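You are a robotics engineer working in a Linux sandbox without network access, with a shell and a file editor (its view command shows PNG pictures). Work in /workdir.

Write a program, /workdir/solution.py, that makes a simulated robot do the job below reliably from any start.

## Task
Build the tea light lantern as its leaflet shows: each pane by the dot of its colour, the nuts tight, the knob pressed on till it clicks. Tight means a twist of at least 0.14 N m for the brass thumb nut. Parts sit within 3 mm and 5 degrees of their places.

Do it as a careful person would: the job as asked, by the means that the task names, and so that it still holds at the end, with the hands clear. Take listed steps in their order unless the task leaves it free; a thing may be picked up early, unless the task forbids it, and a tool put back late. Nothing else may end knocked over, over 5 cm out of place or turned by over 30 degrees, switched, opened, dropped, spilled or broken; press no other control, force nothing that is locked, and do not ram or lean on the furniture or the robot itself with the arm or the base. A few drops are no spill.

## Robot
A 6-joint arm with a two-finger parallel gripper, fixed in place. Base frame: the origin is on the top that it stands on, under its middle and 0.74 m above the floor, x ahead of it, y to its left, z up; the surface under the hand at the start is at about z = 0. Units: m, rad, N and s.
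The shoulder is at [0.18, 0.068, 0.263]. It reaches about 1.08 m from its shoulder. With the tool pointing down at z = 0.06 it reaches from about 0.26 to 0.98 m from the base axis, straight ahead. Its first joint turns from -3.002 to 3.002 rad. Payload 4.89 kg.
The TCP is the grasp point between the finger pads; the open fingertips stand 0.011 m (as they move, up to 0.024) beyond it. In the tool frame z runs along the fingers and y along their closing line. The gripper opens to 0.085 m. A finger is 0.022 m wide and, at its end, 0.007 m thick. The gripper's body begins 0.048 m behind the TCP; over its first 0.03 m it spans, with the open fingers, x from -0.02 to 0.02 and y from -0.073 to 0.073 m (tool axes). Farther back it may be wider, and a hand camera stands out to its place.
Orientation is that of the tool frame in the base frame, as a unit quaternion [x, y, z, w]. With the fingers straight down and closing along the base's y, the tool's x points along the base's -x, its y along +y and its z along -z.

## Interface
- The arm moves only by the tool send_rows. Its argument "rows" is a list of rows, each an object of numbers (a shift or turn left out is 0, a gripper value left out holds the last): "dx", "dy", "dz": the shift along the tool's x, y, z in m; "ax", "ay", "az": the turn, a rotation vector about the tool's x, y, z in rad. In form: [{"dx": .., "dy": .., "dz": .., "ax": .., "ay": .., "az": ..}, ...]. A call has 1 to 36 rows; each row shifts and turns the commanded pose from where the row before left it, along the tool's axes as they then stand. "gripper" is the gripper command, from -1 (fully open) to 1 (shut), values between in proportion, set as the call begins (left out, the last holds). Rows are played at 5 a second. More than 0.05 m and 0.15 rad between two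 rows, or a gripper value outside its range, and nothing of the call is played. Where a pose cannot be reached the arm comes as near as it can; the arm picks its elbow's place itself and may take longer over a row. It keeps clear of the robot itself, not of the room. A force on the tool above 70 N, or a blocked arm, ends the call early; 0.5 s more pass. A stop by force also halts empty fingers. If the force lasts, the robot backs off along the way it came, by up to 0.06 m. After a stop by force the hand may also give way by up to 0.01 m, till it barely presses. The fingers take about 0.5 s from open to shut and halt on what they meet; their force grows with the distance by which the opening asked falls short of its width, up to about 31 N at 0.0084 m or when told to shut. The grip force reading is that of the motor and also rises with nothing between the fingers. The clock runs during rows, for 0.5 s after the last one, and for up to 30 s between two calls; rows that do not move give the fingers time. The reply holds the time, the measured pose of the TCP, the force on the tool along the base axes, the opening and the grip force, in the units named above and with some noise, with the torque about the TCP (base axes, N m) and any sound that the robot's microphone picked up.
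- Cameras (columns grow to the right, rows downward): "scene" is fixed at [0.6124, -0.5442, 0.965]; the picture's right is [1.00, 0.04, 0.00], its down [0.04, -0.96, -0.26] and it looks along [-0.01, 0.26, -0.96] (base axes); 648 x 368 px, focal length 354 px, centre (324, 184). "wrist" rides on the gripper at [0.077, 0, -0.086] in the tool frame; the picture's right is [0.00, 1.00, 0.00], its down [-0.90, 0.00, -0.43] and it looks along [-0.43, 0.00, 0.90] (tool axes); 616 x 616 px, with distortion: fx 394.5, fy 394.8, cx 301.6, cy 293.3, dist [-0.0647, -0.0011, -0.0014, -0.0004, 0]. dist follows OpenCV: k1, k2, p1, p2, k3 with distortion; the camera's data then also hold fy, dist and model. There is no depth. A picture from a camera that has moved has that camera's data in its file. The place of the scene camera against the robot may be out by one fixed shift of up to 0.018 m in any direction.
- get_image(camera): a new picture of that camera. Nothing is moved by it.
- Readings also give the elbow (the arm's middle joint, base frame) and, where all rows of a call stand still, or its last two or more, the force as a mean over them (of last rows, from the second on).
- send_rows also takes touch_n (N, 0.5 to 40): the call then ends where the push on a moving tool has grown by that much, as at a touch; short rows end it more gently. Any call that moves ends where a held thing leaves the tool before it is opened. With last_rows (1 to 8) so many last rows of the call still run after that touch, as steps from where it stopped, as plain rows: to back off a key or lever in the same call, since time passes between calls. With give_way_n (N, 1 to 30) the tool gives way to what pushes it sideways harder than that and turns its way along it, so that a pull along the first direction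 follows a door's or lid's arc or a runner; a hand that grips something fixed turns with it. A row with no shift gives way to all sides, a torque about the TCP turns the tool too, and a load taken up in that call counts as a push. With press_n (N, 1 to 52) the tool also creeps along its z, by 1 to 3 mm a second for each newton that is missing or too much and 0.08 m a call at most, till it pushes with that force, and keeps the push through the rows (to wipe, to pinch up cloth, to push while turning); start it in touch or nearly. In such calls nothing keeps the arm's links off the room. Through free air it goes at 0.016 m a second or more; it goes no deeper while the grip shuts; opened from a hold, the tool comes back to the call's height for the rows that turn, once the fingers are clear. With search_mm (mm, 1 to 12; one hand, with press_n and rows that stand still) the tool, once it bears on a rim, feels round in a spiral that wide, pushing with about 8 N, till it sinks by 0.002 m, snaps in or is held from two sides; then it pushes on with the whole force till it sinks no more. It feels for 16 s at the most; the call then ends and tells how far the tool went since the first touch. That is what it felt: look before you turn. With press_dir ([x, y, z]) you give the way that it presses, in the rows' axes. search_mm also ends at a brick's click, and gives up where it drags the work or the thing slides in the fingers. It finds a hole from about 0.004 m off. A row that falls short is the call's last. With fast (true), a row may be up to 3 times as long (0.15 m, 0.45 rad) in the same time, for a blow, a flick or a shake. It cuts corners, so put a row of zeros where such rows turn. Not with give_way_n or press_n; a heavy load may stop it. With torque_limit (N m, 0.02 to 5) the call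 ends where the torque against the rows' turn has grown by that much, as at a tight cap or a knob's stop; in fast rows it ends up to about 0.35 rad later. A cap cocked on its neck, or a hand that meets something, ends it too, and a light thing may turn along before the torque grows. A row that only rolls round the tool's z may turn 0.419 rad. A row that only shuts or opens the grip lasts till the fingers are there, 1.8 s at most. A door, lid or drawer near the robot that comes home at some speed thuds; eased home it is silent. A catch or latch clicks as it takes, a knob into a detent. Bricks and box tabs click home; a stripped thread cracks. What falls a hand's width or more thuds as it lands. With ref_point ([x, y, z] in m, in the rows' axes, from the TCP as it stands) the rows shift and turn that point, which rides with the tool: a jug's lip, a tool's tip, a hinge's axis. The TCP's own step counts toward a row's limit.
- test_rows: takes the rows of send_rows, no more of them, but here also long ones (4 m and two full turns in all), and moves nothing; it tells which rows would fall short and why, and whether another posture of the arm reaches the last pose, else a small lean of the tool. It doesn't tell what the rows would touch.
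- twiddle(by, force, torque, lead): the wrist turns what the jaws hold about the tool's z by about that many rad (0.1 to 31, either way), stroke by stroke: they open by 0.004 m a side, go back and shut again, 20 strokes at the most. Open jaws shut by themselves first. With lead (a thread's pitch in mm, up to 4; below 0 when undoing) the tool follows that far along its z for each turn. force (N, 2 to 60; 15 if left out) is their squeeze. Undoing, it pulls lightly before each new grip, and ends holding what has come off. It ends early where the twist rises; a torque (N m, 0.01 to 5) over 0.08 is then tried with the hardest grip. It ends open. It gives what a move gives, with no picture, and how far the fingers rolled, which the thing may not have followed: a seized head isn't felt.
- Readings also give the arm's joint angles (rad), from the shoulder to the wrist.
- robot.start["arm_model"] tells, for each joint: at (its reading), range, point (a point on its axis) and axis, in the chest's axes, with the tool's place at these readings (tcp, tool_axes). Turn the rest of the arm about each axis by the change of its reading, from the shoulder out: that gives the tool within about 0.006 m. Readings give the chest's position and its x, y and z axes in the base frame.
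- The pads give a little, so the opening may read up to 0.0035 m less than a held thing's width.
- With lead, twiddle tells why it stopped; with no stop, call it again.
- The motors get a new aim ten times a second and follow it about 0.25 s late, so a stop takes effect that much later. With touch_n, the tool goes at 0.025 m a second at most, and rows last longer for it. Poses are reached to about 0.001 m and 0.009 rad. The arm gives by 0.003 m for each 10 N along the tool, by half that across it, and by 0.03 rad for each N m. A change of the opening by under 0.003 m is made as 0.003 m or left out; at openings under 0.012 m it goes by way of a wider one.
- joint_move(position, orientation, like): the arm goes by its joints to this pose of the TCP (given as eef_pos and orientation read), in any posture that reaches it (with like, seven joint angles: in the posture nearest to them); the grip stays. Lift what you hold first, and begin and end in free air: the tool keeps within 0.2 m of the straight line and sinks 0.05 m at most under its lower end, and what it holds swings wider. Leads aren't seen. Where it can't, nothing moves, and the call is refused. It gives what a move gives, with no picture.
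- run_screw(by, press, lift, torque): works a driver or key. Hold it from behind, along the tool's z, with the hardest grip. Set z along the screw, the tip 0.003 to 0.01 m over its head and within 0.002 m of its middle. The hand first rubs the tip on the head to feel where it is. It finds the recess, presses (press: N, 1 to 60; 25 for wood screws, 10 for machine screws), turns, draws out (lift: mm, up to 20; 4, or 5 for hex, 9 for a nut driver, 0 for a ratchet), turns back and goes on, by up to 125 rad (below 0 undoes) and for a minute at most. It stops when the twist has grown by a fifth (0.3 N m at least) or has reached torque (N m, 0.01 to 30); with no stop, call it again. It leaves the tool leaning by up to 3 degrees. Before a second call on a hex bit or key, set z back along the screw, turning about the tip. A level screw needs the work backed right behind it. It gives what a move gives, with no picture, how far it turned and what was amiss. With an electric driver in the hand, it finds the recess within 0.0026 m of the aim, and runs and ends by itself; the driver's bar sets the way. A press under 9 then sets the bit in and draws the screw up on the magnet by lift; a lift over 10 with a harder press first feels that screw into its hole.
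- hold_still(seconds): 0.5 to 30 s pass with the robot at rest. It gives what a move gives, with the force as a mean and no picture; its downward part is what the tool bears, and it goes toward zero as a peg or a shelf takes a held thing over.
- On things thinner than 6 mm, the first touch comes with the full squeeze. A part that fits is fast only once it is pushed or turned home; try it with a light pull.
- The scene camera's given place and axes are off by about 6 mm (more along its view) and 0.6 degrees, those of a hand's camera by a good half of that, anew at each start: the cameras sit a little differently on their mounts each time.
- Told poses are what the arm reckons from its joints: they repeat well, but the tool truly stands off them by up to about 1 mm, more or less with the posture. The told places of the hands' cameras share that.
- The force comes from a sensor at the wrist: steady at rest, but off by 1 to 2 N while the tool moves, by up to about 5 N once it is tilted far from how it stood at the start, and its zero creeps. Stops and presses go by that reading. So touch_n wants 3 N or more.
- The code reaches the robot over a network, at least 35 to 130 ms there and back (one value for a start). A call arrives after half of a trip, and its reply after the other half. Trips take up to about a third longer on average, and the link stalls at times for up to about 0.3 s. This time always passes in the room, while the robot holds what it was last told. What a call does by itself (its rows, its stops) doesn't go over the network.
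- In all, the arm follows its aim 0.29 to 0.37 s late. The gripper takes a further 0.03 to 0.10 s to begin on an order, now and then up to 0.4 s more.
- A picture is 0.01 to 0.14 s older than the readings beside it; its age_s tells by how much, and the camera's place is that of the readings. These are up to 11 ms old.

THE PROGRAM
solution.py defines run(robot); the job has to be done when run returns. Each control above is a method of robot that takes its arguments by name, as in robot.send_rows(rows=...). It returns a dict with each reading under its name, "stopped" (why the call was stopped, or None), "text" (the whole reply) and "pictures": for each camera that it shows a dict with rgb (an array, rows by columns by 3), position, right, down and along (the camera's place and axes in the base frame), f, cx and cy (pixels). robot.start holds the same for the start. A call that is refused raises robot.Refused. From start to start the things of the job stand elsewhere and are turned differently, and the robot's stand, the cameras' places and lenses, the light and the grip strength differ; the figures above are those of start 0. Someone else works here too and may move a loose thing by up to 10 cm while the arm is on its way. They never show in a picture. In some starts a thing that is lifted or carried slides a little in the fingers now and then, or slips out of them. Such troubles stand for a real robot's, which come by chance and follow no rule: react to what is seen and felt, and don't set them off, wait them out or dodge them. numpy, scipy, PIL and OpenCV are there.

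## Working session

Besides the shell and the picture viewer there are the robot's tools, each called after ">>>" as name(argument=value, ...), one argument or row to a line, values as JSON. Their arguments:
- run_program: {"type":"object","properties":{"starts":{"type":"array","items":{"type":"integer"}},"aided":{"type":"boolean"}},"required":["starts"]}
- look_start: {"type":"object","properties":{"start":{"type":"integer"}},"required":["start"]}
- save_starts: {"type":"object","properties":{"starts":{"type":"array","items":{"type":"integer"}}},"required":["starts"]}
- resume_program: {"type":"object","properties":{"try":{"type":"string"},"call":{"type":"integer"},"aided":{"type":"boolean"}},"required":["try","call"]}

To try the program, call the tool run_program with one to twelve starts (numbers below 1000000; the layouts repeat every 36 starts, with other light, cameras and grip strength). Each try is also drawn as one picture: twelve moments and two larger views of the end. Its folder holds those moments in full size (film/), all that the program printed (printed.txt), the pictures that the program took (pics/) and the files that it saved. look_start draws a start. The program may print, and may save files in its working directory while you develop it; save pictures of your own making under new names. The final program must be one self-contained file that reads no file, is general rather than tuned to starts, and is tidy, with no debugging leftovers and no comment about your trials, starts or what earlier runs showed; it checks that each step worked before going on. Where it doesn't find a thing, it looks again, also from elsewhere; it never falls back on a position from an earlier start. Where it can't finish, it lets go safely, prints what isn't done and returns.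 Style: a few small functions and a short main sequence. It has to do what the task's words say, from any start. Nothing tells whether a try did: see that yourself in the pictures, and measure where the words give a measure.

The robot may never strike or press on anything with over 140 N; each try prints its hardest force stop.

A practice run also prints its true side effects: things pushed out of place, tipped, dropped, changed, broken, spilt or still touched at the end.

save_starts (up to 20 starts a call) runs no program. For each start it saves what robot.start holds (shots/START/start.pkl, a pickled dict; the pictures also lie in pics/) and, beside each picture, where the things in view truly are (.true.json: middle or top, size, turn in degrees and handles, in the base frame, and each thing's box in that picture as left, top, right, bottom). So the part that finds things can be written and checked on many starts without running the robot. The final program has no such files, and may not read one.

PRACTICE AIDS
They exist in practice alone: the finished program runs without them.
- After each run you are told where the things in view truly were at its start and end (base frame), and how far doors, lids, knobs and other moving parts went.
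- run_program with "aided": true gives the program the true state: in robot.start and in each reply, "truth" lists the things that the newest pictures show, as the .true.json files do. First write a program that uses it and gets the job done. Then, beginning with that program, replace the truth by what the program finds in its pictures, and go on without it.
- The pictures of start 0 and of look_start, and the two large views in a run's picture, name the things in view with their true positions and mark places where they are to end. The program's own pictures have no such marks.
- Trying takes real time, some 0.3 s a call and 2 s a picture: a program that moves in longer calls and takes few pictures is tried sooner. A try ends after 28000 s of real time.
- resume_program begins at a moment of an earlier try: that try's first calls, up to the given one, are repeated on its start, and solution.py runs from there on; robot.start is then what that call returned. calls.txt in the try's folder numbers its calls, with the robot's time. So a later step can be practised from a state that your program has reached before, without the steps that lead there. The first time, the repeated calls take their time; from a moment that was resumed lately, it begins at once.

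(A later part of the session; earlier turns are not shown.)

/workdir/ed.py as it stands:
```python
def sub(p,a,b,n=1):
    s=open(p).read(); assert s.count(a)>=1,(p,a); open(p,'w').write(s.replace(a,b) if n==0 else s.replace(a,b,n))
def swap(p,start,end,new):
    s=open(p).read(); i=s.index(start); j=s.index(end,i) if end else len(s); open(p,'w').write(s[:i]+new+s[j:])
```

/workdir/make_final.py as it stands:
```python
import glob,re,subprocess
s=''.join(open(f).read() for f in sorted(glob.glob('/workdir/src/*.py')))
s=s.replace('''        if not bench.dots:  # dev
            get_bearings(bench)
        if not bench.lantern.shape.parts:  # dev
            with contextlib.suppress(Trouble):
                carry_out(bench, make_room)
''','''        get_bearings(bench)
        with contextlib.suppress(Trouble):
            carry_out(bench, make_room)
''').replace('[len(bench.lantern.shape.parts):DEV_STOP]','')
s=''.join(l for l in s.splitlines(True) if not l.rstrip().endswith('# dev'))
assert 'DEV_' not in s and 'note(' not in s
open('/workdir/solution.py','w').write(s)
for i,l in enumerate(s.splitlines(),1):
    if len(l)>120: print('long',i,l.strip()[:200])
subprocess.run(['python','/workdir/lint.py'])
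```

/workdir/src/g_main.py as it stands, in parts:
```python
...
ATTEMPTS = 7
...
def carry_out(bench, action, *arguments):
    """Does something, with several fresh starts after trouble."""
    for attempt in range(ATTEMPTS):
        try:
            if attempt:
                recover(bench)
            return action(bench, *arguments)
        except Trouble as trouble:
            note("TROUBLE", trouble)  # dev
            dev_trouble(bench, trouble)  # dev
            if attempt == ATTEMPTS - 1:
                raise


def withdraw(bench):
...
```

View /workdir/v/a.png

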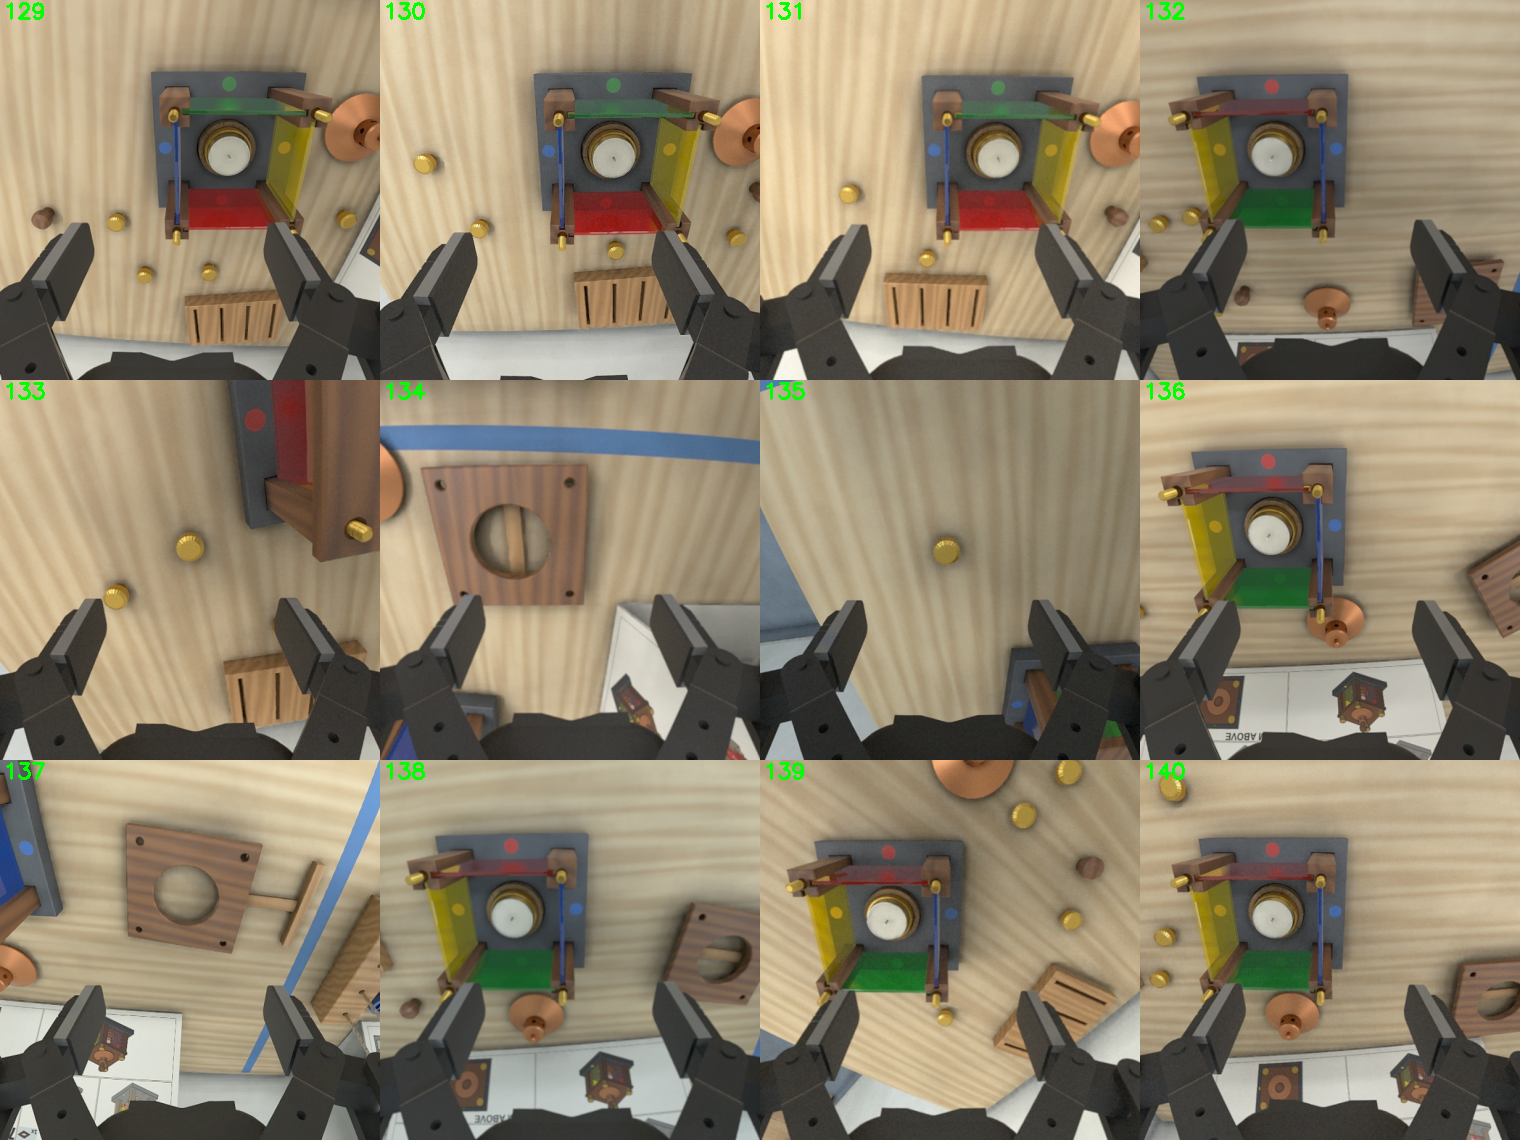

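```bash
cd /workdir && cat > chk.py <<'E'
import sys,glob,cv2,json,numpy as np
ims=[]
def amount(f):
    P=json.load(open(f[:-4]+'.json'))
    h=cv2.cvtColor(cv2.imread(f),cv2.COLOR_BGR2HSV).astype(int); H,S=h[...,0],h[...,1]
    return min((((H<4)|(H>170))&(S>120)).sum(),((H>50)&(H<85)&(S>110)).sum(),((H>21)&(H<32)&(S>190)).sum())
for d in sorted(glob.glob('runs/%s_start*'%sys.argv[1])):
    if len(sys.argv)>2 and d[-3:] not in sys.argv[2:]: continue
    calls=[l.split()[-1] for l in open(d+'/calls.txt')]
    fs=sorted(glob.glob(d+'/pics/*_wrist.png'),key=lambda f:int(f.split('/')[-1].split('_')[0]))
    if 'twiddle' not in calls: continue
    n=calls[:calls.index('twiddle')].count('get_image')
    f=next((f for f in fs[n-11::-1] if abs(json.load(open(f[:-4]+'.json'))['position'][2]-.2635)<.005 and amount(f)>300),fs[n-11])
    im=cv2.resize(cv2.imread(f)[60:460],(385,250),interpolation=cv2.INTER_AREA); im=(255*(im/255.)**.7).astype(np.uint8); cv2.putText(im,d[-3:],(3,18),0,.7,(0,255,0),2); ims.append(im)
while len(ims)%4: ims.append(ims[0]*0)
cv2.imwrite('v/a.png',np.vstack([np.hstack(ims[i:i+4]) for i in range(0,len(ims),4)]))
E
python chk.py 054 133 134 135 137; sed -n 1,30p solution.py; grep -n "print(" solution.py
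```

```text
"""Builds the tea light lantern of the leaflet with the wrist camera and the sense of touch.

Lengths are in millimetres, angles in radians and poses are 4 x 4 matrices in the base frame.
"""
import contextlib
import copy
import functools
import heapq
import itertools

import cv2
import numpy as np
from numpy.linalg import inv, norm
from scipy.optimize import least_squares
from scipy.spatial.transform import Rotation

PI = np.pi
DEG = PI / 180
UP = np.array([0.0, 0.0, 1.0])


class Trouble(Exception):
    """A step did not work out."""


# ---------------------------------------------------------------- poses

def pose(shift=(0, 0, 0), turn=(0, 0, 0)):
    matrix = np.eye(4)
    matrix[:3, :3] = cv2.Rodrigues(np.array(turn, float))[0]
1403:    bench.imprint = Imprint(view, shape, place)
1763:    print("Not done: " + "; ".join(bench.faults) + "." if bench.faults else "The lantern is built.")
```

View /workdir/v/a.png

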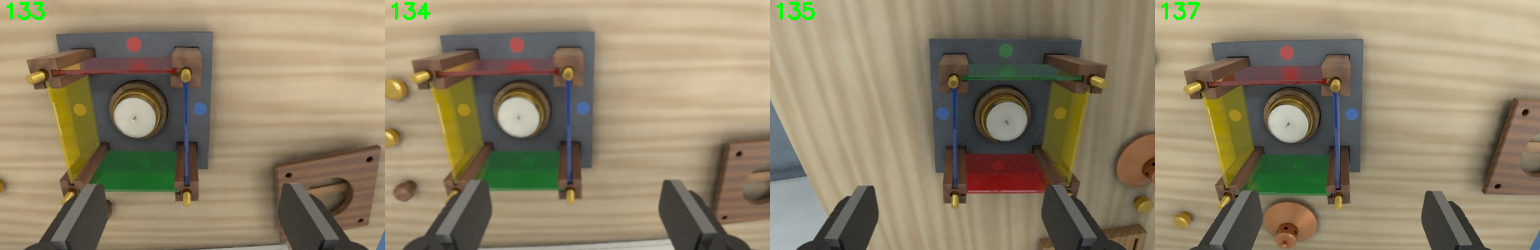

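```bash
cd /workdir && python - <<'E'
from ed import *
sub('src/g_main.py','''            if attempt == ATTEMPTS - 1:
                raise
''','''            if attempt == ATTEMPTS - 1:
                raise
            print(f"Trying again: {trouble}.")
''')
E
python make_final.py && cp solution.py old/solution_v54.py && diff old/solution_v53.py solution.py; grep -n "dev\b\|note(\|DEV_\|open(" solution.py; tail -45 solution.py; rm -rf runs/04[5-9]_*/pics runs/051_*/pics
```

```text
unused []
1737a1738
>             print(f"Trying again: {trouble}.")
        regrip(bench)
    else:
        point = bench.arm.pose[:3, 3]
        bench.move(raised(bench.arm.aim, 70))
        bench.arm.grip(FULL_GAP)
        bench.review(point)


def carry_out(bench, action, *arguments):
    """Does something, with several fresh starts after trouble."""
    for attempt in range(ATTEMPTS):
        try:
            if attempt:
                recover(bench)
            return action(bench, *arguments)
        except Trouble as trouble:
            if attempt == ATTEMPTS - 1:
                raise
            print(f"Trying again: {trouble}.")


def withdraw(bench):
    """Puts down what is still held, if need be on whatever is under it, and takes the hand clear."""
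    with contextlib.suppress(Trouble):
        if bench.held:
            set_down(bench)
    with contextlib.suppress(Trouble):
        if bench.held:
            lower(bench, -10, 3, 5)
            release(bench)
    bench.arm.move(raised(bench.arm.aim, max(30, 260 - bench.arm.aim[2, 3])))


def run(robot):
    bench = Bench(robot)
    try:
        get_bearings(bench)
        with contextlib.suppress(Trouble):
            carry_out(bench, make_room)
        for step in leaflet(bench.dots):
            carry_out(bench, fit_part, *step)
    except (Trouble, robot.Refused) as trouble:
        bench.faults.append(f"{trouble}, so the lantern has only {len(bench.lantern.shape.parts)} of its parts")
    withdraw(bench)
    print("Not done: " + "; ".join(bench.faults) + "." if bench.faults else "The lantern is built.")
```

>>> run_program(
  starts=[141,142,143,144,145,146,147,148,149,150,151,158],
)

```text
start 141: the program ran to its end; ended at 1748 s after 861 calls; force stops 0; side effects: none; picture: runs/055_start141/film.png
truly, at the start (base frame, m): slate lantern base middle [0.626, -0.487, 0.056], turned -30.0 degrees; cork coaster middle [0.396, -0.372, 0.007], turned 62.0 degrees; tea light holder middle [0.636, -0.295, 0.007], turned -31.0 degrees; white tea light middle [0.717, -0.186, 0.014], turned 62.0 degrees; grooved post middle [0.666, -0.36, 0.039], turned -29.0 degrees; grooved post middle [0.544, -0.051, 0.039], turned -54.0 degrees; grooved post middle [0.495, -0.103, 0.039], turned -7.0 degrees; grooved post middle [0.497, -0.305, 0.039], turned -72.0 degrees; red pane middle [1.001, -0.473, 0.042], turned -42.0 degrees; yellow pane middle [0.945, -0.536, 0.042], turned -42.0 degrees; green pane middle [1.028, -0.444, 0.042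], turned -42.0 degrees; blue pane middle [0.972, -0.506, 0.042], turned -42.0 degrees; top frame middle [0.648, -0.098, 0.017], turned -43.0 degrees; copper vent cowl middle [0.803, -0.223, 0.025], turned -48.0 degrees; brass thumb nut middle [0.761, -0.605, 0.009], turned -27.0 degrees; brass thumb nut middle [0.819, -0.328, 0.009], turned -60.0 degrees
truly, at the end (base frame, m): slate lantern base middle [0.623, -0.484, 0.056], turned -30.0 degrees; top frame middle [0.623, -0.484, 0.1], turned -30.0 degrees; copper vent cowl middle [0.623, -0.484, 0.123], turned -10.0 degrees; brass thumb nut middle [0.606, -0.419, 0.114], turned 29.0 degrees; brass thumb nut middle [0.689, -0.467, 0.114], turned -153.0 degrees; brass thumb nut middle [0.64, -0.55, 0.114], turned 46.0 degrees; brass thumb nut middle [0.557, -0.501, 0.114], turned -136.0 degrees; wooden knob middle [0.623, -0.484, 0.153], turned -65.0 degrees
Trying again: the nut slipped out of the fingers.
Trying again: the cowl slipped out of the fingers.
The lantern is built.

start 142: the program ran to its end; ended at 1656 s after 805 calls; force stops 0; side effects: none; picture: runs/055_start142/film.png
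truly, at the start (base frame, m): slate lantern base middle [0.69, -0.327, 0.056], turned -46.0 degrees; cork coaster middle [0.602, -0.508, 0.007], turned 140.0 degrees; tea light holder middle [0.584, -0.22, 0.007], turned -167.0 degrees; white tea light middle [0.72, -0.13, 0.014], turned -80.0 degrees; grooved post middle [0.521, -0.16, 0.039], turned -63.0 degrees; grooved post middle [0.462, -0.219, 0.039], turned 60.0 degrees; grooved post middle [0.497, -0.018, 0.039], turned -153.0 degrees; grooved post middle [0.569, -0.403, 0.039], turned -71.0 degrees; red pane middle [0.957, -0.423, 0.042], turned -40.0 degrees; yellow pane middle [0.903, -0.487, 0.042], turned -40.0 degrees; green pane middle [0.983, -0.392, 0.042], turned -40.0 degrees; blue pane middle [0.929, -0.456, 0.042], turned -40.0 degrees; top frame middle [0.626, -0.071, 0.017], turned -45.0 degrees; copper vent cowl middle [0.801, -0.178, 0.025], turned -49.0 degrees; brass thumb nut middle [0.758, -0.535, 0.009], turned 122.0 degrees; brass thumb nut middle [0.817, -0.477, 0.009], turned 164.0 degrees
truly, at the end (base frame, m): slate lantern base middle [0.688, -0.325, 0.056], turned -47.0 degrees; grooved post middle [0.686, -0.393, 0.056], turned -135.0 degrees; grooved post middle [0.62, -0.323, 0.056], turned 133.0 degrees; grooved post middle [0.69, -0.258, 0.056], turned 43.0 degrees; red pane middle [0.653, -0.359, 0.057], turned -47.0 degrees; blue pane middle [0.656, -0.29, 0.057], turned 43.0 degrees; top frame middle [0.689, -0.326, 0.1], turned -47.0 degrees; copper vent cowl middle [0.689, -0.326, 0.123], turned -141.0 degrees; brass thumb nut middle [0.756, -0.327, 0.114], turned 101.0 degrees; brass thumb nut middle [0.69, -0.257, 0.114], turned 131.0 degrees; brass thumb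 nut middle [0.62, -0.323, 0.114], turned -169.0 degrees; brass thumb nut middle [0.686, -0.393, 0.114], turned 126.0 degrees; wooden knob middle [0.689, -0.326, 0.153], turned -117.0 degrees; frame rest middle [0.626, -0.071, 0.006], turned -45.0 degrees; pane rack middle [0.944, -0.439, 0.01], turned -40.0 degrees; lantern leaflet middle [0.996, -0.156, 0.133], turned -45.0 degrees
Trying again: the blue pane met something over the lantern.
Trying again: the nut has gone from its place.
The lantern is built.

start 143: the program ran to its end; ended at 1520 s after 749 calls; force stops 0; side effects: none; picture: runs/055_start143/film.png
truly, at the start (base frame, m): slate lantern base middle [0.642, -0.345, 0.056], turned -43.0 degrees; cork coaster middle [0.587, -0.54, 0.007], turned 39.0 degrees; tea light holder middle [0.297, -0.211, 0.007], turned 144.0 degrees; white tea light middle [0.725, -0.219, 0.014], turned -42.0 degrees; grooved post middle [0.671, -0.503, 0.039], turned -133.0 degrees; grooved post middle [0.44, -0.094, 0.039], turned 43.0 degrees; grooved post middle [0.44, -0.367, 0.039], turned -22.0 degrees; grooved post middle [0.499, -0.333, 0.039], turned -123.0 degrees; red pane middle [0.777, -0.583, 0.042], turned -41.0 degrees; yellow pane middle [0.722, -0.646, 0.042], turned -41.0 degrees; green pane middle [0.803, -0.552, 0.042], turned -41.0 degrees; blue pane middle [0.748, -0.616, 0.042], turned -41.0 degrees; top frame middle [0.566, -0.064, 0.017], turned -40.0 degrees; copper vent cowl middle [0.898, -0.46, 0.025], turned 139.0 degrees; brass thumb nut middle [0.743, -0.4, 0.009], turned 55.0 degrees; brass thumb nut middle [0.771, -0.371, 0.009], turned -46.0 degrees
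truly, at the end (base frame, m): slate lantern base middle [0.64, -0.342, 0.056], turned -44.0 degrees; grooved post middle [0.642, -0.41, 0.056], turned -134.0 degrees; grooved post middle [0.573, -0.344, 0.056], turned 137.0 degrees; grooved post middle [0.639, -0.274, 0.056], turned 47.0 degrees; red pane middle [0.607, -0.377, 0.057], turned -44.0 degrees; blue pane middle [0.606, -0.309, 0.057], turned 46.0 degrees; top frame middle [0.64, -0.342, 0.1], turned -44.0 degrees; copper vent cowl middle [0.641, -0.342, 0.123], turned 155.0 degrees; brass thumb nut middle [0.639, -0.275, 0.114], turned 162.0 degrees; brass thumb nut middle [0.572, -0.344, 0.114], turned -4.0 degrees; brass thumb nut middle [0.642, -0.41, 0.114], turned 165.0 degrees; brass thumb nut middle [0.708, -0.341, 0.114], turned -167.0 degrees; wooden knob middle [0.641, -0.342, 0.153], turned -53.0 degrees; lantern leaflet middle [0.89, -0.135, 0.133], turned -45.0 degrees; pane rack middle [0.763, -0.599, 0.01], turned -41.0 degrees; frame rest middle [0.566, -0.064, 0.006], turned -40.0 degrees
Trying again: the nut has gone from its place.
The lantern is built.

start 144: the program ran to its end; ended at 1531 s after 696 calls; force stops 1, the hardest at 70 N; side effects: none; picture: runs/055_start144/film.png
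truly, at the start (base frame, m): slate lantern base middle [0.609, -0.309, 0.056], turned 137.0 degrees; cork coaster middle [0.335, -0.056, 0.007], turned 75.0 degrees; tea light holder middle [0.534, -0.153, 0.007], turned 152.0 degrees; white tea light middle [0.633, -0.145, 0.014], turned -136.0 degrees; grooved post middle [0.375, -0.122, 0.039], turned 179.0 degrees; grooved post middle [0.37, -0.192, 0.039], turned -74.0 degrees; grooved post middle [0.342, -0.24, 0.039], turned -51.0 degrees; grooved post middle [0.427, -0.25, 0.039], turned -60.0 degrees; red pane middle [0.805, -0.458, 0.042], turned -35.0 degrees; yellow pane middle [0.758, -0.527, 0.042], turned -35.0 degrees; green pane middle [0.828, -0.425, 0.042], turned -35.0 degrees; blue pane middle [0.781, -0.494, 0.042], turned -35.0 degrees; top frame middle [0.504, -0.021, 0.017], turned -54.0 degrees; copper vent cowl middle [0.415, -0.372, 0.025], turned -25.0 degrees; brass thumb nut middle [0.539, -0.484, 0.009], turned 177.0 degrees; brass thumb nut middle [0.58, -0.45, 0.009], turned -155.0 degrees
truly, at the end (base frame, m): slate lantern base middle [0.607, -0.308, 0.056], turned 136.0 degrees; top frame middle [0.607, -0.309, 0.1], turned -44.0 degrees; copper vent cowl middle [0.608, -0.308, 0.123], turned -9.0 degrees; brass thumb nut middle [0.539, -0.31, 0.114], turned 175.0 degrees; brass thumb nut middle [0.609, -0.376, 0.114], turned 137.0 degrees; brass thumb nut middle [0.675, -0.306, 0.114], turned -107.0 degrees; brass thumb nut middle [0.606, -0.24, 0.114], turned -126.0 degrees; wooden knob middle [0.608, -0.308, 0.153], turned -41.0 degrees; pane rack middle [0.792, -0.478, 0.01], turned -35.0 degrees; lantern leaflet middle [0.744, 0.011, 0.133], turned -43.0 degrees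; frame rest middle [0.504, -0.021, 0.006], turned -54.0 degrees
Trying again: the tea light has gone from its place.
The lantern is built.

start 145: the program ran to its end; ended at 1409 s after 681 calls; force stops 0; side effects: none; picture: runs/055_start145/film.png
truly, at the start (base frame, m): slate lantern base middle [0.569, -0.275, 0.056], turned -55.0 degrees; cork coaster middle [0.238, -0.187, 0.007], turned 45.0 degrees; tea light holder middle [0.294, -0.315, 0.007], turned 22.0 degrees; white tea light middle [0.516, -0.092, 0.014], turned -118.0 degrees; grooved post middle [0.445, -0.332, 0.039], turned -134.0 degrees; grooved post middle [0.409, -0.292, 0.039], turned -50.0 degrees; grooved post middle [0.542, -0.038, 0.039], turned 110.0 degrees; grooved post middle [0.381, -0.006, 0.039], turned -142.0 degrees; red pane middle [0.78, -0.441, 0.042], turned -47.0 degrees; yellow pane middle [0.719, -0.497, 0.042], turned -47.0 degrees; green pane middle [0.81, -0.414, 0.042], turned -47.0 degrees; blue pane middle [0.748, -0.47, 0.042], turned -47.0 degrees; top frame middle [0.488, 0.067, 0.017], turned -39.0 degrees; copper vent cowl middle [0.64, -0.123, 0.025], turned 43.0 degrees; brass thumb nut middle [0.561, -0.473, 0.009], turned 170.0 degrees; brass thumb nut middle [0.655, -0.376, 0.009], turned -43.0 degrees
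truly, at the end (base frame, m): slate lantern base middle [0.567, -0.273, 0.056], turned -55.0 degrees; grooved post middle [0.5, -0.261, 0.056], turned 123.0 degrees; grooved post middle [0.555, -0.34, 0.056], turned -144.0 degrees; grooved post middle [0.579, -0.206, 0.056], turned 36.0 degrees; red pane middle [0.528, -0.3, 0.057], turned -55.0 degrees; blue pane middle [0.54, -0.234, 0.057], turned 35.0 degrees; top frame middle [0.567, -0.273, 0.1], turned -55.0 degrees; copper vent cowl middle [0.567, -0.273, 0.123], turned -22.0 degrees; brass thumb nut middle [0.555, -0.34, 0.114], turned 154.0 degrees; brass thumb nut middle [0.5, -0.261, 0.114], turned -55.0 degrees; brass thumb nut middle [0.579, -0.206, 0.114], turned -32.0 degrees; brass thumb nut middle [0.634, -0.285, 0.114], turned 23.0 degrees; wooden knob middle [0.567, -0.273, 0.153], turned -74.0 degrees; lantern leaflet middle [0.806, -0.04, 0.133], turned -45.0 degrees; pane rack middle [0.765, -0.455, 0.01], turned -48.0 degrees; frame rest middle [0.488, 0.067, 0.006], turned -40.0 degrees
The lantern is built.

start 146: the program ran to its end; ended at 1542 s after 698 calls; force stops 0; side effects: none; picture: runs/055_start146/film.png
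truly, at the start (base frame, m): slate lantern base middle [0.536, -0.245, 0.056], turned -62.0 degrees; cork coaster middle [0.363, -0.054, 0.007], turned -99.0 degrees; tea light holder middle [0.217, -0.093, 0.007], turned -139.0 degrees; white tea light middle [0.634, -0.097, 0.014], turned -34.0 degrees; grooved post middle [0.427, -0.382, 0.039], turned -165.0 degrees; grooved post middle [0.274, -0.166, 0.039], turned 93.0 degrees; grooved post middle [0.308, -0.097, 0.039], turned 130.0 degrees; grooved post middle [0.538, -0.077, 0.039], turned -16.0 degrees; red pane middle [0.783, -0.397, 0.042], turned -35.0 degrees; yellow pane middle [0.735, -0.465, 0.042], turned -35.0 degrees; green pane middle [0.807, -0.364, 0.042], turned -35.0 degrees; blue pane middle [0.758, -0.433, 0.042], turned -35.0 degrees; top frame middle [0.476, 0.023, 0.017], turned -52.0 degrees; copper vent cowl middle [0.69, -0.172, 0.025], turned -118.0 degrees; brass thumb nut middle [0.683, -0.505, 0.009], turned 154.0 degrees; brass thumb nut middle [0.647, -0.341, 0.009], turned 45.0 degrees
truly, at the end (base frame, m): slate lantern base middle [0.534, -0.243, 0.056], turned -61.0 degrees; grooved post middle [0.469, -0.224, 0.056], turned 120.0 degrees; grooved post middle [0.516, -0.308, 0.056], turned -152.0 degrees; grooved post middle [0.552, -0.178, 0.056], turned 29.0 degrees; red pane middle [0.492, -0.266, 0.057], turned -60.0 degrees; blue pane middle [0.511, -0.201, 0.057], turned 29.0 degrees; top frame middle [0.535, -0.243, 0.1], turned -61.0 degrees; copper vent cowl middle [0.535, -0.242, 0.123], turned -179.0 degrees; brass thumb nut middle [0.6, -0.261, 0.114], turned 175.0 degrees; brass thumb nut middle [0.516, -0.308, 0.114], turned -63.0 degrees; brass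 thumb nut middle [0.469, -0.225, 0.114], turned -97.0 degrees; brass thumb nut middle [0.553, -0.177, 0.114], turned -77.0 degrees; wooden knob middle [0.535, -0.242, 0.153], turned -173.0 degrees; lantern leaflet middle [0.784, -0.029, 0.133], turned -45.0 degrees; frame rest middle [0.476, 0.023, 0.006], turned -52.0 degrees; pane rack middle [0.771, -0.415, 0.01], turned -35.0 degrees
Trying again: the coaster has gone from its place.
The lantern is built.

start 147: the program ran to its end; ended at 1713 s after 793 calls; force stops 0; side effects: none; picture: runs/055_start147/film.png
truly, at the start (base frame, m): slate lantern base middle [0.562, -0.272, 0.056], turned 134.0 degrees; cork coaster middle [0.44, -0.34, 0.007], turned 53.0 degrees; tea light holder middle [0.356, -0.095, 0.007], turned -164.0 degrees; white tea light middle [0.476, -0.124, 0.014], turned 46.0 degrees; grooved post middle [0.318, -0.255, 0.039], turned 157.0 degrees; grooved post middle [0.255, -0.214, 0.039], turned -143.0 degrees; grooved post middle [0.397, -0.142, 0.039], turned -155.0 degrees; grooved post middle [0.528, -0.029, 0.039], turned -130.0 degrees; red pane middle [0.695, -0.472, 0.042], turned -54.0 degrees; yellow pane middle [0.627, -0.522, 0.042], turned -54.0 degrees; green pane middle [0.727, -0.449, 0.042], turned -54.0 degrees; blue pane middle [0.66, -0.498, 0.042], turned -54.0 degrees; top frame middle [0.454, 0.026, 0.017], turned -45.0 degrees; copper vent cowl middle [0.614, -0.127, 0.025], turned -29.0 degrees; brass thumb nut middle [0.544, -0.414, 0.009], turned 62.0 degrees; brass thumb nut middle [0.614, -0.383, 0.009], turned -53.0 degrees
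truly, at the end (base frame, m): slate lantern base middle [0.561, -0.268, 0.056], turned 133.0 degrees; grooved post middle [0.493, -0.264, 0.056], turned 133.0 degrees; grooved post middle [0.558, -0.335, 0.056], turned -138.0 degrees; green pane middle [0.525, -0.299, 0.057], turned -48.0 degrees; top frame middle [0.56, -0.267, 0.1], turned -48.0 degrees; copper vent cowl middle [0.56, -0.268, 0.123], turned -77.0 degrees; brass thumb nut middle [0.628, -0.271, 0.114], turned 10.0 degrees; brass thumb nut middle [0.493, -0.265, 0.114], turned -35.0 degrees; brass thumb nut middle [0.563, -0.2, 0.114], turned 118.0 degrees; brass thumb nut middle [0.558, -0.336, 0.114], turned 44.0 degrees; wooden knob middle [0.56, -0.268, 0.153], turned 127.0 degrees; pane rack middle [0.678, -0.484, 0.01], turned -54.0 degrees; lantern leaflet middle [0.748, -0.002, 0.133], turned -42.0 degrees
Trying again: the tea light has gone from its place.
The lantern is built.

start 148: the program ran to its end; ended at 1920 s after 1300 calls; force stops 0; side effects: none; picture: runs/055_start148/film.png
truly, at the start (base frame, m): slate lantern base middle [0.583, -0.227, 0.056], turned -129.0 degrees; cork coaster middle [0.356, -0.161, 0.007], turned 16.0 degrees; tea light holder middle [0.258, -0.02, 0.007], turned -135.0 degrees; white tea light middle [0.618, -0.088, 0.014], turned 51.0 degrees; grooved post middle [0.403, 0.099, 0.039], turned 56.0 degrees; grooved post middle [0.484, -0.159, 0.039], turned -154.0 degrees; grooved post middle [0.323, 0.003, 0.039], turned -176.0 degrees; grooved post middle [0.322, -0.283, 0.039], turned -107.0 degrees; red pane middle [0.717, -0.493, 0.042], turned -50.0 degrees; yellow pane middle [0.653, -0.546, 0.042],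 turned -50.0 degrees; green pane middle [0.748, -0.467, 0.042], turned -50.0 degrees; blue pane middle [0.684, -0.521, 0.042], turned -50.0 degrees; top frame middle [0.465, 0.015, 0.017], turned -44.0 degrees; copper vent cowl middle [0.439, -0.401, 0.025], turned -179.0 degrees; brass thumb nut middle [0.619, -0.407, 0.009], turned 14.0 degrees; brass thumb nut middle [0.557, -0.37, 0.009], turned -24.0 degrees
truly, at the end (base frame, m): slate lantern base middle [0.581, -0.225, 0.056], turned -130.0 degrees; grooved post middle [0.575, -0.157, 0.056], turned 51.0 degrees; grooved post middle [0.587, -0.292, 0.056], turned -131.0 degrees; grooved post middle [0.514, -0.23, 0.056], turned 140.0 degrees; yellow pane middle [0.551, -0.261, 0.057], turned -40.0 degrees; top frame middle [0.581, -0.225, 0.1], turned -130.0 degrees; copper vent cowl middle [0.581, -0.224, 0.123], turned -143.0 degrees; brass thumb nut middle [0.649, -0.218, 0.114], turned 3.0 degrees; brass thumb nut middle [0.587, -0.292, 0.114], turned 171.0 degrees; brass thumb nut middle [0.575, -0.157, 0.114], turned 31.0 degrees; brass thumb nut middle [0.514, -0.231, 0.114], turned 44.0 degrees; wooden knob middle [0.581, -0.224, 0.153], turned 131.0 degrees; lantern leaflet middle [0.763, -0.016, 0.133], turned -46.0 degrees; frame rest middle [0.465, 0.015, 0.006], turned -44.0 degrees; pane rack middle [0.701, -0.506, 0.01], turned -50.0 degrees
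Trying again: the holder has gone from its place.
Trying again: the fingers met something beside the holder.
Trying again: the fingers met something beside the holder.
Trying again: the fingers met something beside the holder.
The lantern is built.

start 149: the program ran to its end; ended at 1554 s after 738 calls; force stops 0; side effects: none; picture: runs/055_start149/film.png
truly, at the start (base frame, m): slate lantern base middle [0.215, -0.563, 0.056], turned -91.0 degrees; cork coaster middle [0.244, -0.327, 0.007], turned 174.0 degrees; tea light holder middle [0.057, -0.535, 0.007], turned -62.0 degrees; white tea light middle [0.34, -0.482, 0.014], turned 41.0 degrees; grooved post middle [0.203, -0.395, 0.039], turned -130.0 degrees; grooved post middle [0.107, -0.317, 0.039], turned 86.0 degrees; grooved post middle [0.125, -0.411, 0.039], turned 93.0 degrees; grooved post middle [0.248, -0.214, 0.039], turned -54.0 degrees; red pane middle [0.285, -0.844, 0.042], turned -101.0 degrees; yellow pane middle [0.202, -0.828, 0.042], turned -101.0 degrees; green pane middle [0.324, -0.851, 0.042], turned -101.0 degrees; blue pane middle [0.242, -0.835, 0.042], turned -101.0 degrees; top frame middle [0.357, -0.341, 0.017], turned -86.0 degrees; copper vent cowl middle [0.371, -0.571, 0.025], turned -104.0 degrees; brass thumb nut middle [-0.008, -0.671, 0.009], turned 141.0 degrees; brass thumb nut middle [0.192, -0.683, 0.009], turned -105.0 degrees
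truly, at the end (base frame, m): slate lantern base middle [0.215, -0.56, 0.056], turned -92.0 degrees; grooved post middle [0.166, -0.606, 0.056], turned 176.0 degrees; grooved post middle [0.169, -0.51, 0.056], turned 88.0 degrees; grooved post middle [0.264, -0.513, 0.056], turned -2.0 degrees; red pane middle [0.167, -0.557, 0.057], turned -91.0 degrees; blue pane middle [0.216, -0.512, 0.057], turned -2.0 degrees; top frame middle [0.215, -0.56, 0.1], turned -91.0 degrees; copper vent cowl middle [0.216, -0.561, 0.123], turned -98.0 degrees; brass thumb nut middle [0.166, -0.606, 0.114], turned 138.0 degrees; brass thumb nut middle [0.168, -0.51, 0.114], turned -94.0 degrees; brass thumb nut middle [0.261, -0.609, 0.114], turned 147.0 degrees; brass thumb nut middle [0.264, -0.513, 0.114], turned -113.0 degrees; wooden knob middle [0.216, -0.561, 0.153], turned -23.0 degrees; lantern leaflet middle [0.539, -0.588, 0.133], turned -89.0 degrees; frame rest middle [0.358, -0.341, 0.006], turned -86.0 degrees; pane rack middle [0.26, -0.839, 0.01], turned -101.0 degrees
Trying again: the post has slid in the fingers.
Trying again: the cowl slipped out of the fingers.
The lantern is built.

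start 150: the program ran to its end; ended at 2000 s after 926 calls; force stops 0; side effects: none; picture: runs/055_start150/film.png
truly, at the start (base frame, m): slate lantern base middle [0.619, -0.477, 0.056], turned 37.0 degrees; cork coaster middle [0.393, -0.232, 0.007], turned -33.0 degrees; tea light holder middle [0.448, -0.321, 0.007], turned -179.0 degrees; white tea light middle [0.776, -0.251, 0.014], turned -51.0 degrees; grooved post middle [0.494, -0.278, 0.039], turned 7.0 degrees; grooved post middle [0.384, -0.41, 0.039], turned 29.0 degrees; grooved post middle [0.732, -0.165, 0.039], turned -153.0 degrees; grooved post middle [0.518, -0.403, 0.039], turned -170.0 degrees; red pane middle [0.892, -0.586, 0.042], turned -49.0 degrees; yellow pane middle [0.829, -0.641, 0.042], turned -49.0 degrees; green pane middle [0.922, -0.56, 0.042], turned -49.0 degrees; blue pane middle [0.859, -0.615, 0.042], turned -49.0 degrees; top frame middle [0.588, -0.168, 0.017], turned -49.0 degrees; copper vent cowl middle [0.714, -0.331, 0.025], turned -9.0 degrees; brass thumb nut middle [0.773, -0.537, 0.009], turned 70.0 degrees; brass thumb nut middle [0.744, -0.442, 0.009], turned -84.0 degrees
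truly, at the end (base frame, m): slate lantern base middle [0.618, -0.474, 0.056], turned 38.0 degrees; grooved post middle [0.611, -0.541, 0.056], turned -142.0 degrees; grooved post middle [0.551, -0.466, 0.056], turned 128.0 degrees; top frame middle [0.619, -0.474, 0.1], turned -51.0 degrees; copper vent cowl middle [0.618, -0.474, 0.123], turned 29.0 degrees; brass thumb nut middle [0.626, -0.406, 0.114], turned 78.0 degrees; brass thumb nut middle [0.611, -0.541, 0.114], turned -107.0 degrees; brass thumb nut middle [0.686, -0.482, 0.114], turned 128.0 degrees; brass thumb nut middle [0.551, -0.466, 0.114], turned -60.0 degrees; wooden knob middle [0.618, -0.474, 0.153], turned -68.0 degrees; pane rack middle [0.877, -0.6, 0.01], turned -49.0 degrees; frame rest middle [0.588, -0.168, 0.006], turned -49.0 degrees
Trying again: the holder slipped out of the fingers.
Trying again: the post slipped out of the fingers.
Trying again: the post slipped out of the fingers.
Trying again: the nut slipped out of the fingers.
The lantern is built.

start 151: the program ran to its end; ended at 1085 s after 744 calls; force stops 0; side effects: none; picture: runs/055_start151/film.png
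truly, at the start (base frame, m): slate lantern base middle [0.667, -0.357, 0.056], turned -53.0 degrees; cork coaster middle [0.374, -0.38, 0.007], turned 46.0 degrees; tea light holder middle [0.473, -0.426, 0.007], turned -161.0 degrees; white tea light middle [0.677, -0.151, 0.014], turned 157.0 degrees; grooved post middle [0.552, -0.267, 0.039], turned 173.0 degrees; grooved post middle [0.489, -0.012, 0.039], turned -32.0 degrees; grooved post middle [0.535, -0.184, 0.039], turned -148.0 degrees; grooved post middle [0.402, -0.174, 0.039], turned -140.0 degrees; red pane middle [0.97, -0.463, 0.042], turned -43.0 degrees; yellow pane middle [0.913, -0.524, 0.042], turned -43.0 degrees; green pane middle [0.998, -0.434, 0.042], turned -43.0 degrees; blue pane middle [0.94, -0.495, 0.042], turned -43.0 degrees; top frame middle [0.578, -0.091, 0.017], turned -45.0 degrees; copper vent cowl middle [0.761, -0.238, 0.025], turned -45.0 degrees; brass thumb nut middle [0.771, -0.512, 0.009], turned 30.0 degrees; brass thumb nut middle [0.775, -0.443, 0.009], turned -60.0 degrees
truly, at the end (base frame, m): slate lantern base middle [0.676, -0.333, 0.056], turned -70.0 degrees; cork coaster middle [0.677, -0.333, 0.023], turned 35.0 degrees; tea light holder middle [0.677, -0.333, 0.032], turned -171.0 degrees; white tea light middle [0.677, -0.332, 0.042], turned 87.0 degrees; grooved post middle [0.705, -0.271, 0.056], turned 20.0 degrees; grooved post middle [0.738, -0.362, 0.06], turned -42.0 degrees; grooved post middle [0.615, -0.304, 0.056], turned 110.0 degrees; grooved post middle [0.648, -0.395, 0.056], turned -160.0 degrees; red pane middle [0.632, -0.349, 0.057], turned -70.0 degrees; yellow pane middle [0.725, -0.428, 0.013], turned 36.0 degrees; green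 pane middle [0.964, -0.415, 0.062], turned -75.0 degrees; blue pane middle [0.941, -0.495, 0.042], turned -43.0 degrees; top frame middle [0.578, -0.091, 0.017], turned -45.0 degrees; copper vent cowl middle [0.761, -0.238, 0.025], turned -45.0 degrees; brass thumb nut middle [0.771, -0.512, 0.009], turned 30.0 degrees; brass thumb nut middle [0.775, -0.443, 0.009], turned -60.0 degrees
Trying again: the yellow pane slipped out of the fingers.
Trying again: the green pane slipped out of the fingers.
Trying again: the lantern had been moved.
Trying again: the green pane would not go into its place.
Trying again: the green pane would not go into its place.
Trying again: the green pane would not go into its place.
Trying again: the green pane would not go into its place.
Not done: the green pane would not go into its place, so the lantern has only 9 of its parts.

start 158: the program ran to its end; ended at 1829 s after 857 calls; force stops 0; side effects: none; picture: runs/055_start158/film.png
truly, at the start (base frame, m): slate lantern base middle [0.203, -0.642, 0.056], turned -98.0 degrees; cork coaster middle [0.025, -0.41, 0.007], turned 113.0 degrees; tea light holder middle [0.016, -0.705, 0.007], turned 61.0 degrees; white tea light middle [0.33, -0.534, 0.014], turned -92.0 degrees; grooved post middle [0.265, -0.327, 0.039], turned -76.0 degrees; grooved post middle [0.198, -0.312, 0.039], turned -83.0 degrees; grooved post middle [0.065, -0.581, 0.039], turned 151.0 degrees; grooved post middle [0.002, -0.562, 0.039], turned 158.0 degrees; red pane middle [0.107, -0.894, 0.042], turned -84.0 degrees; yellow pane middle [0.024, -0.903, 0.042], turned -84.0 degrees; green pane middle [0.147, -0.889, 0.042], turned -84.0 degrees; blue pane middle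 [0.064, -0.898, 0.042], turned -84.0 degrees; top frame middle [0.346, -0.427, 0.017], turned -85.0 degrees; copper vent cowl middle [0.364, -0.638, 0.025], turned -108.0 degrees; brass thumb nut middle [0.09, -0.792, 0.009], turned 140.0 degrees; brass thumb nut middle [0.201, -0.778, 0.009], turned -99.0 degrees
truly, at the end (base frame, m): slate lantern base middle [0.203, -0.64, 0.056], turned -98.0 degrees; grooved post middle [0.162, -0.586, 0.056], turned 82.0 degrees; grooved post middle [0.148, -0.68, 0.056], turned 171.0 degrees; top frame middle [0.203, -0.64, 0.1], turned -99.0 degrees; copper vent cowl middle [0.203, -0.64, 0.123], turned -147.0 degrees; brass thumb nut middle [0.149, -0.68, 0.114], turned 102.0 degrees; brass thumb nut middle [0.244, -0.694, 0.114], turned 164.0 degrees; brass thumb nut middle [0.163, -0.585, 0.114], turned -159.0 degrees; brass thumb nut middle [0.258, -0.599, 0.114], turned -117.0 degrees; wooden knob middle [0.203, -0.64, 0.153], turned -135.0 degrees; frame rest middle [0.346, -0.427, 0.006], turned -85.0 degrees; lantern leaflet middle [0.53, -0.675, 0.133], turned -88.0 degrees; pane rack middle [0.085, -0.896, 0.01], turned -84.0 degrees; wick pin middle [0.243, -0.248, 0.064], turned -90.0 degrees; wick pin middle [0.287, -0.248, 0.064], turned -90.0 degrees
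Trying again: the post slipped out of the fingers.
Trying again: the post has slid in the fingers.
Trying again: the post has slid in the fingers.
The lantern is built.
```

```bash
cd /workdir && cat > ps.py <<'E'
"""ps.py run t0 t1 [size cols]: sheet of wrist pictures between two robot times"""
import sys,glob,cv2,numpy as np
d='runs/'+sys.argv[1]; t0,t1=map(float,sys.argv[2:4]); S=int(sys.argv[4]) if len(sys.argv)>4 else 220; C=int(sys.argv[5]) if len(sys.argv)>5 else 7
calls=[l.split() for l in open(d+'/calls.txt')]; g=[c for c in calls if c[-1]=='get_image']
fs=sorted(glob.glob(d+'/pics/*_wrist.png'),key=lambda f:int(f.split('/')[-1].split('_')[0])); fs=fs[len(fs)-len(g):] if len(fs)>=len(g) else fs; g=g[len(g)-len(fs):]
ims=[]
for c,f in zip(g,fs):
    if t0<=float(c[1])<=t1:
        im=cv2.resize(cv2.imread(f),(S,S),interpolation=cv2.INTER_AREA); im=(255*(im/255.)**.75).astype(np.uint8); cv2.putText(im,'c%s t%.0f'%(c[0],float(c[1])),(3,14),0,.5,(0,0,255),1); ims.append(im)
print(len(ims))
while len(ims)%C: ims.append(ims[0]*0)
cv2.imwrite('v/a.png',np.vstack([np.hstack(ims[i:i+C]) for i in range(0,len(ims),C)]))
E
python ps.py 055_start151 420 760 220 7
```

```text
30
```

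View /workdir/v/a.png

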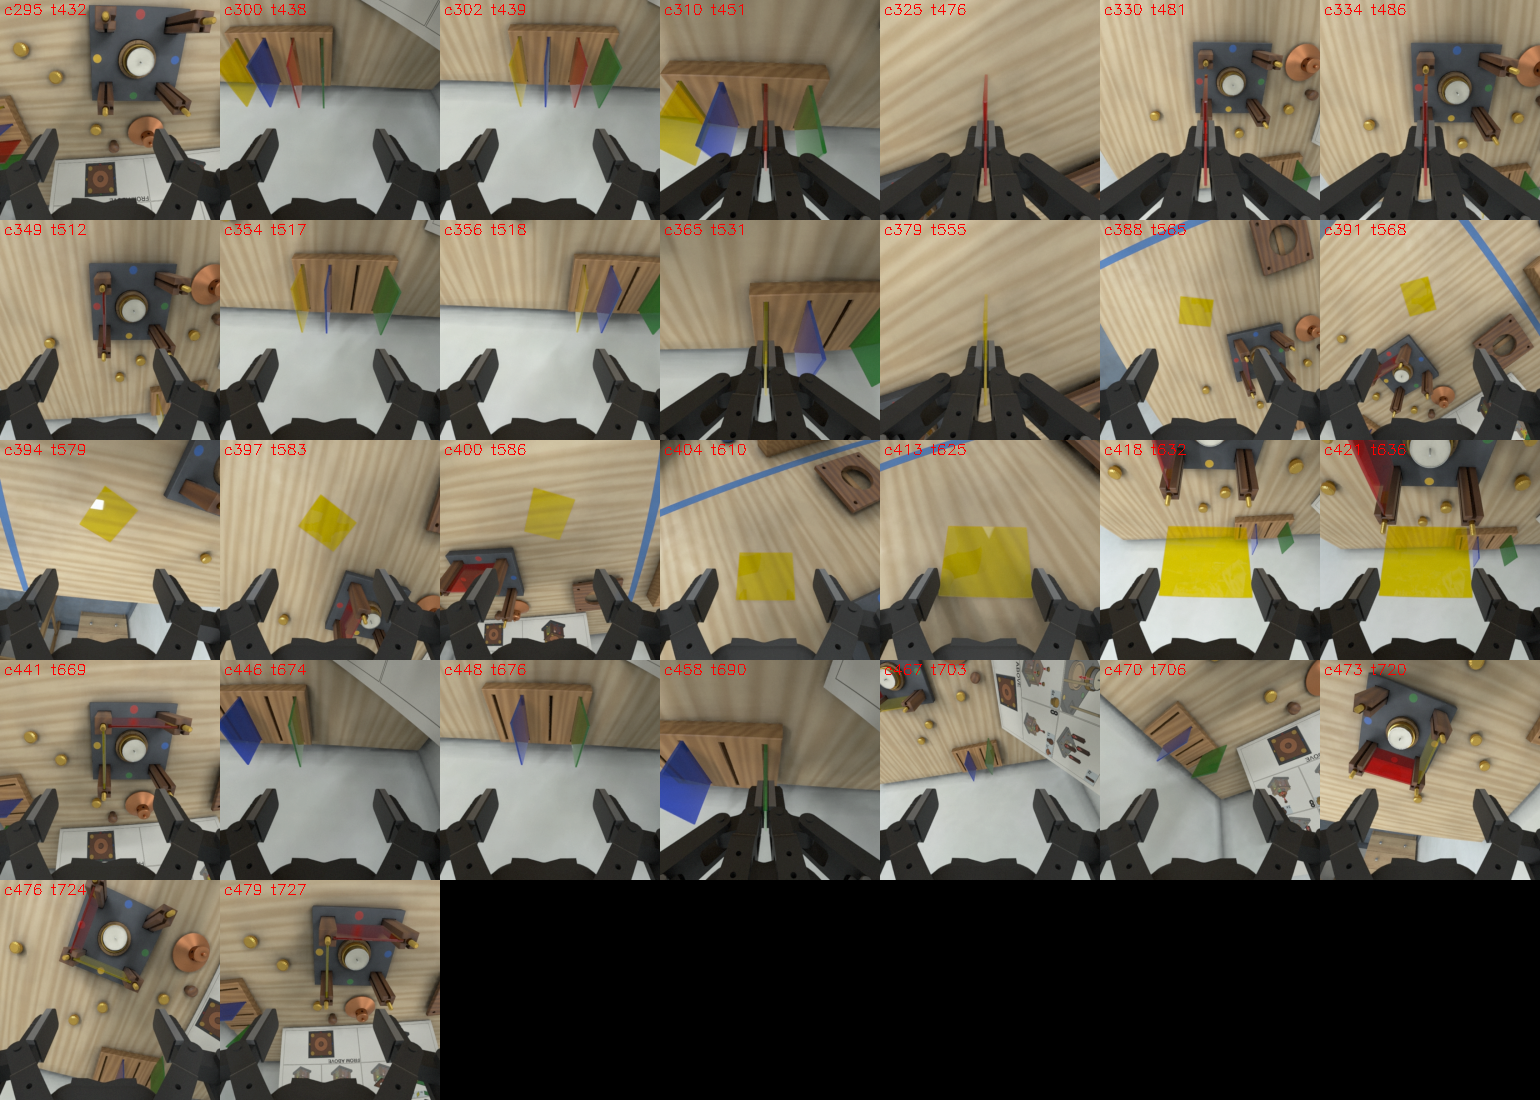

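```bash
cd /workdir && python ps.py 055_start151 728 1010 220 7; sed -n 459,466p runs/055_start151/calls.txt | tr '\n' ';'; sed -n 480,560p runs/055_start151/calls.txt | grep -v test_rows | tr '\n' ';' | sed 's/ s send_rows//g'
```

```text
23
459 691.7 s send_rows;460 695.4 s test_rows;461 695.6 s test_rows;462 697.5 s send_rows;463 698.8 s send_rows;464 700.6 s send_rows;465 700.8 s test_rows;466 703.0 s send_rows;482 759.0;483 760.2;484 760.3 s get_image;485 761.8;486 761.9 s get_image;487 763.9;488 765.1;489 767.7;490 768.7;491 771.5;492 772.8;493 772.9 s get_image;494 774.5;497 778.9;498 779.0 s get_image;500 782.3;501 782.4 s get_image;503 785.9;504 786.3 s get_image;506 790.2;507 790.3 s get_image;510 794.6;511 798.1;512 799.1;513 800.1;514 801.1;515 803.9;516 805.1;517 806.5;518 807.8;519 807.9 s get_image;520 809.6;523 813.0;524 813.1 s get_image;525 814.3;526 815.4;527 816.4;528 818.4;529 818.6 s get_image;530 819.7;531 820.8;532 821.8;533 823.4;534 824.4;535 825.4;536 826.9;537 828.0;538 829.0;539 830.6;540 831.6;541 831.8 s get_image;542 833.0;543 834.0;544 835.6;545 836.6;546 837.6;547 839.3;548 840.3;551 844.4;552 847.6;553 848.6;554 849.6;555 850.6;556 851.6;557 854.1;558 856.6;559 857.9;560 858.9;
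```

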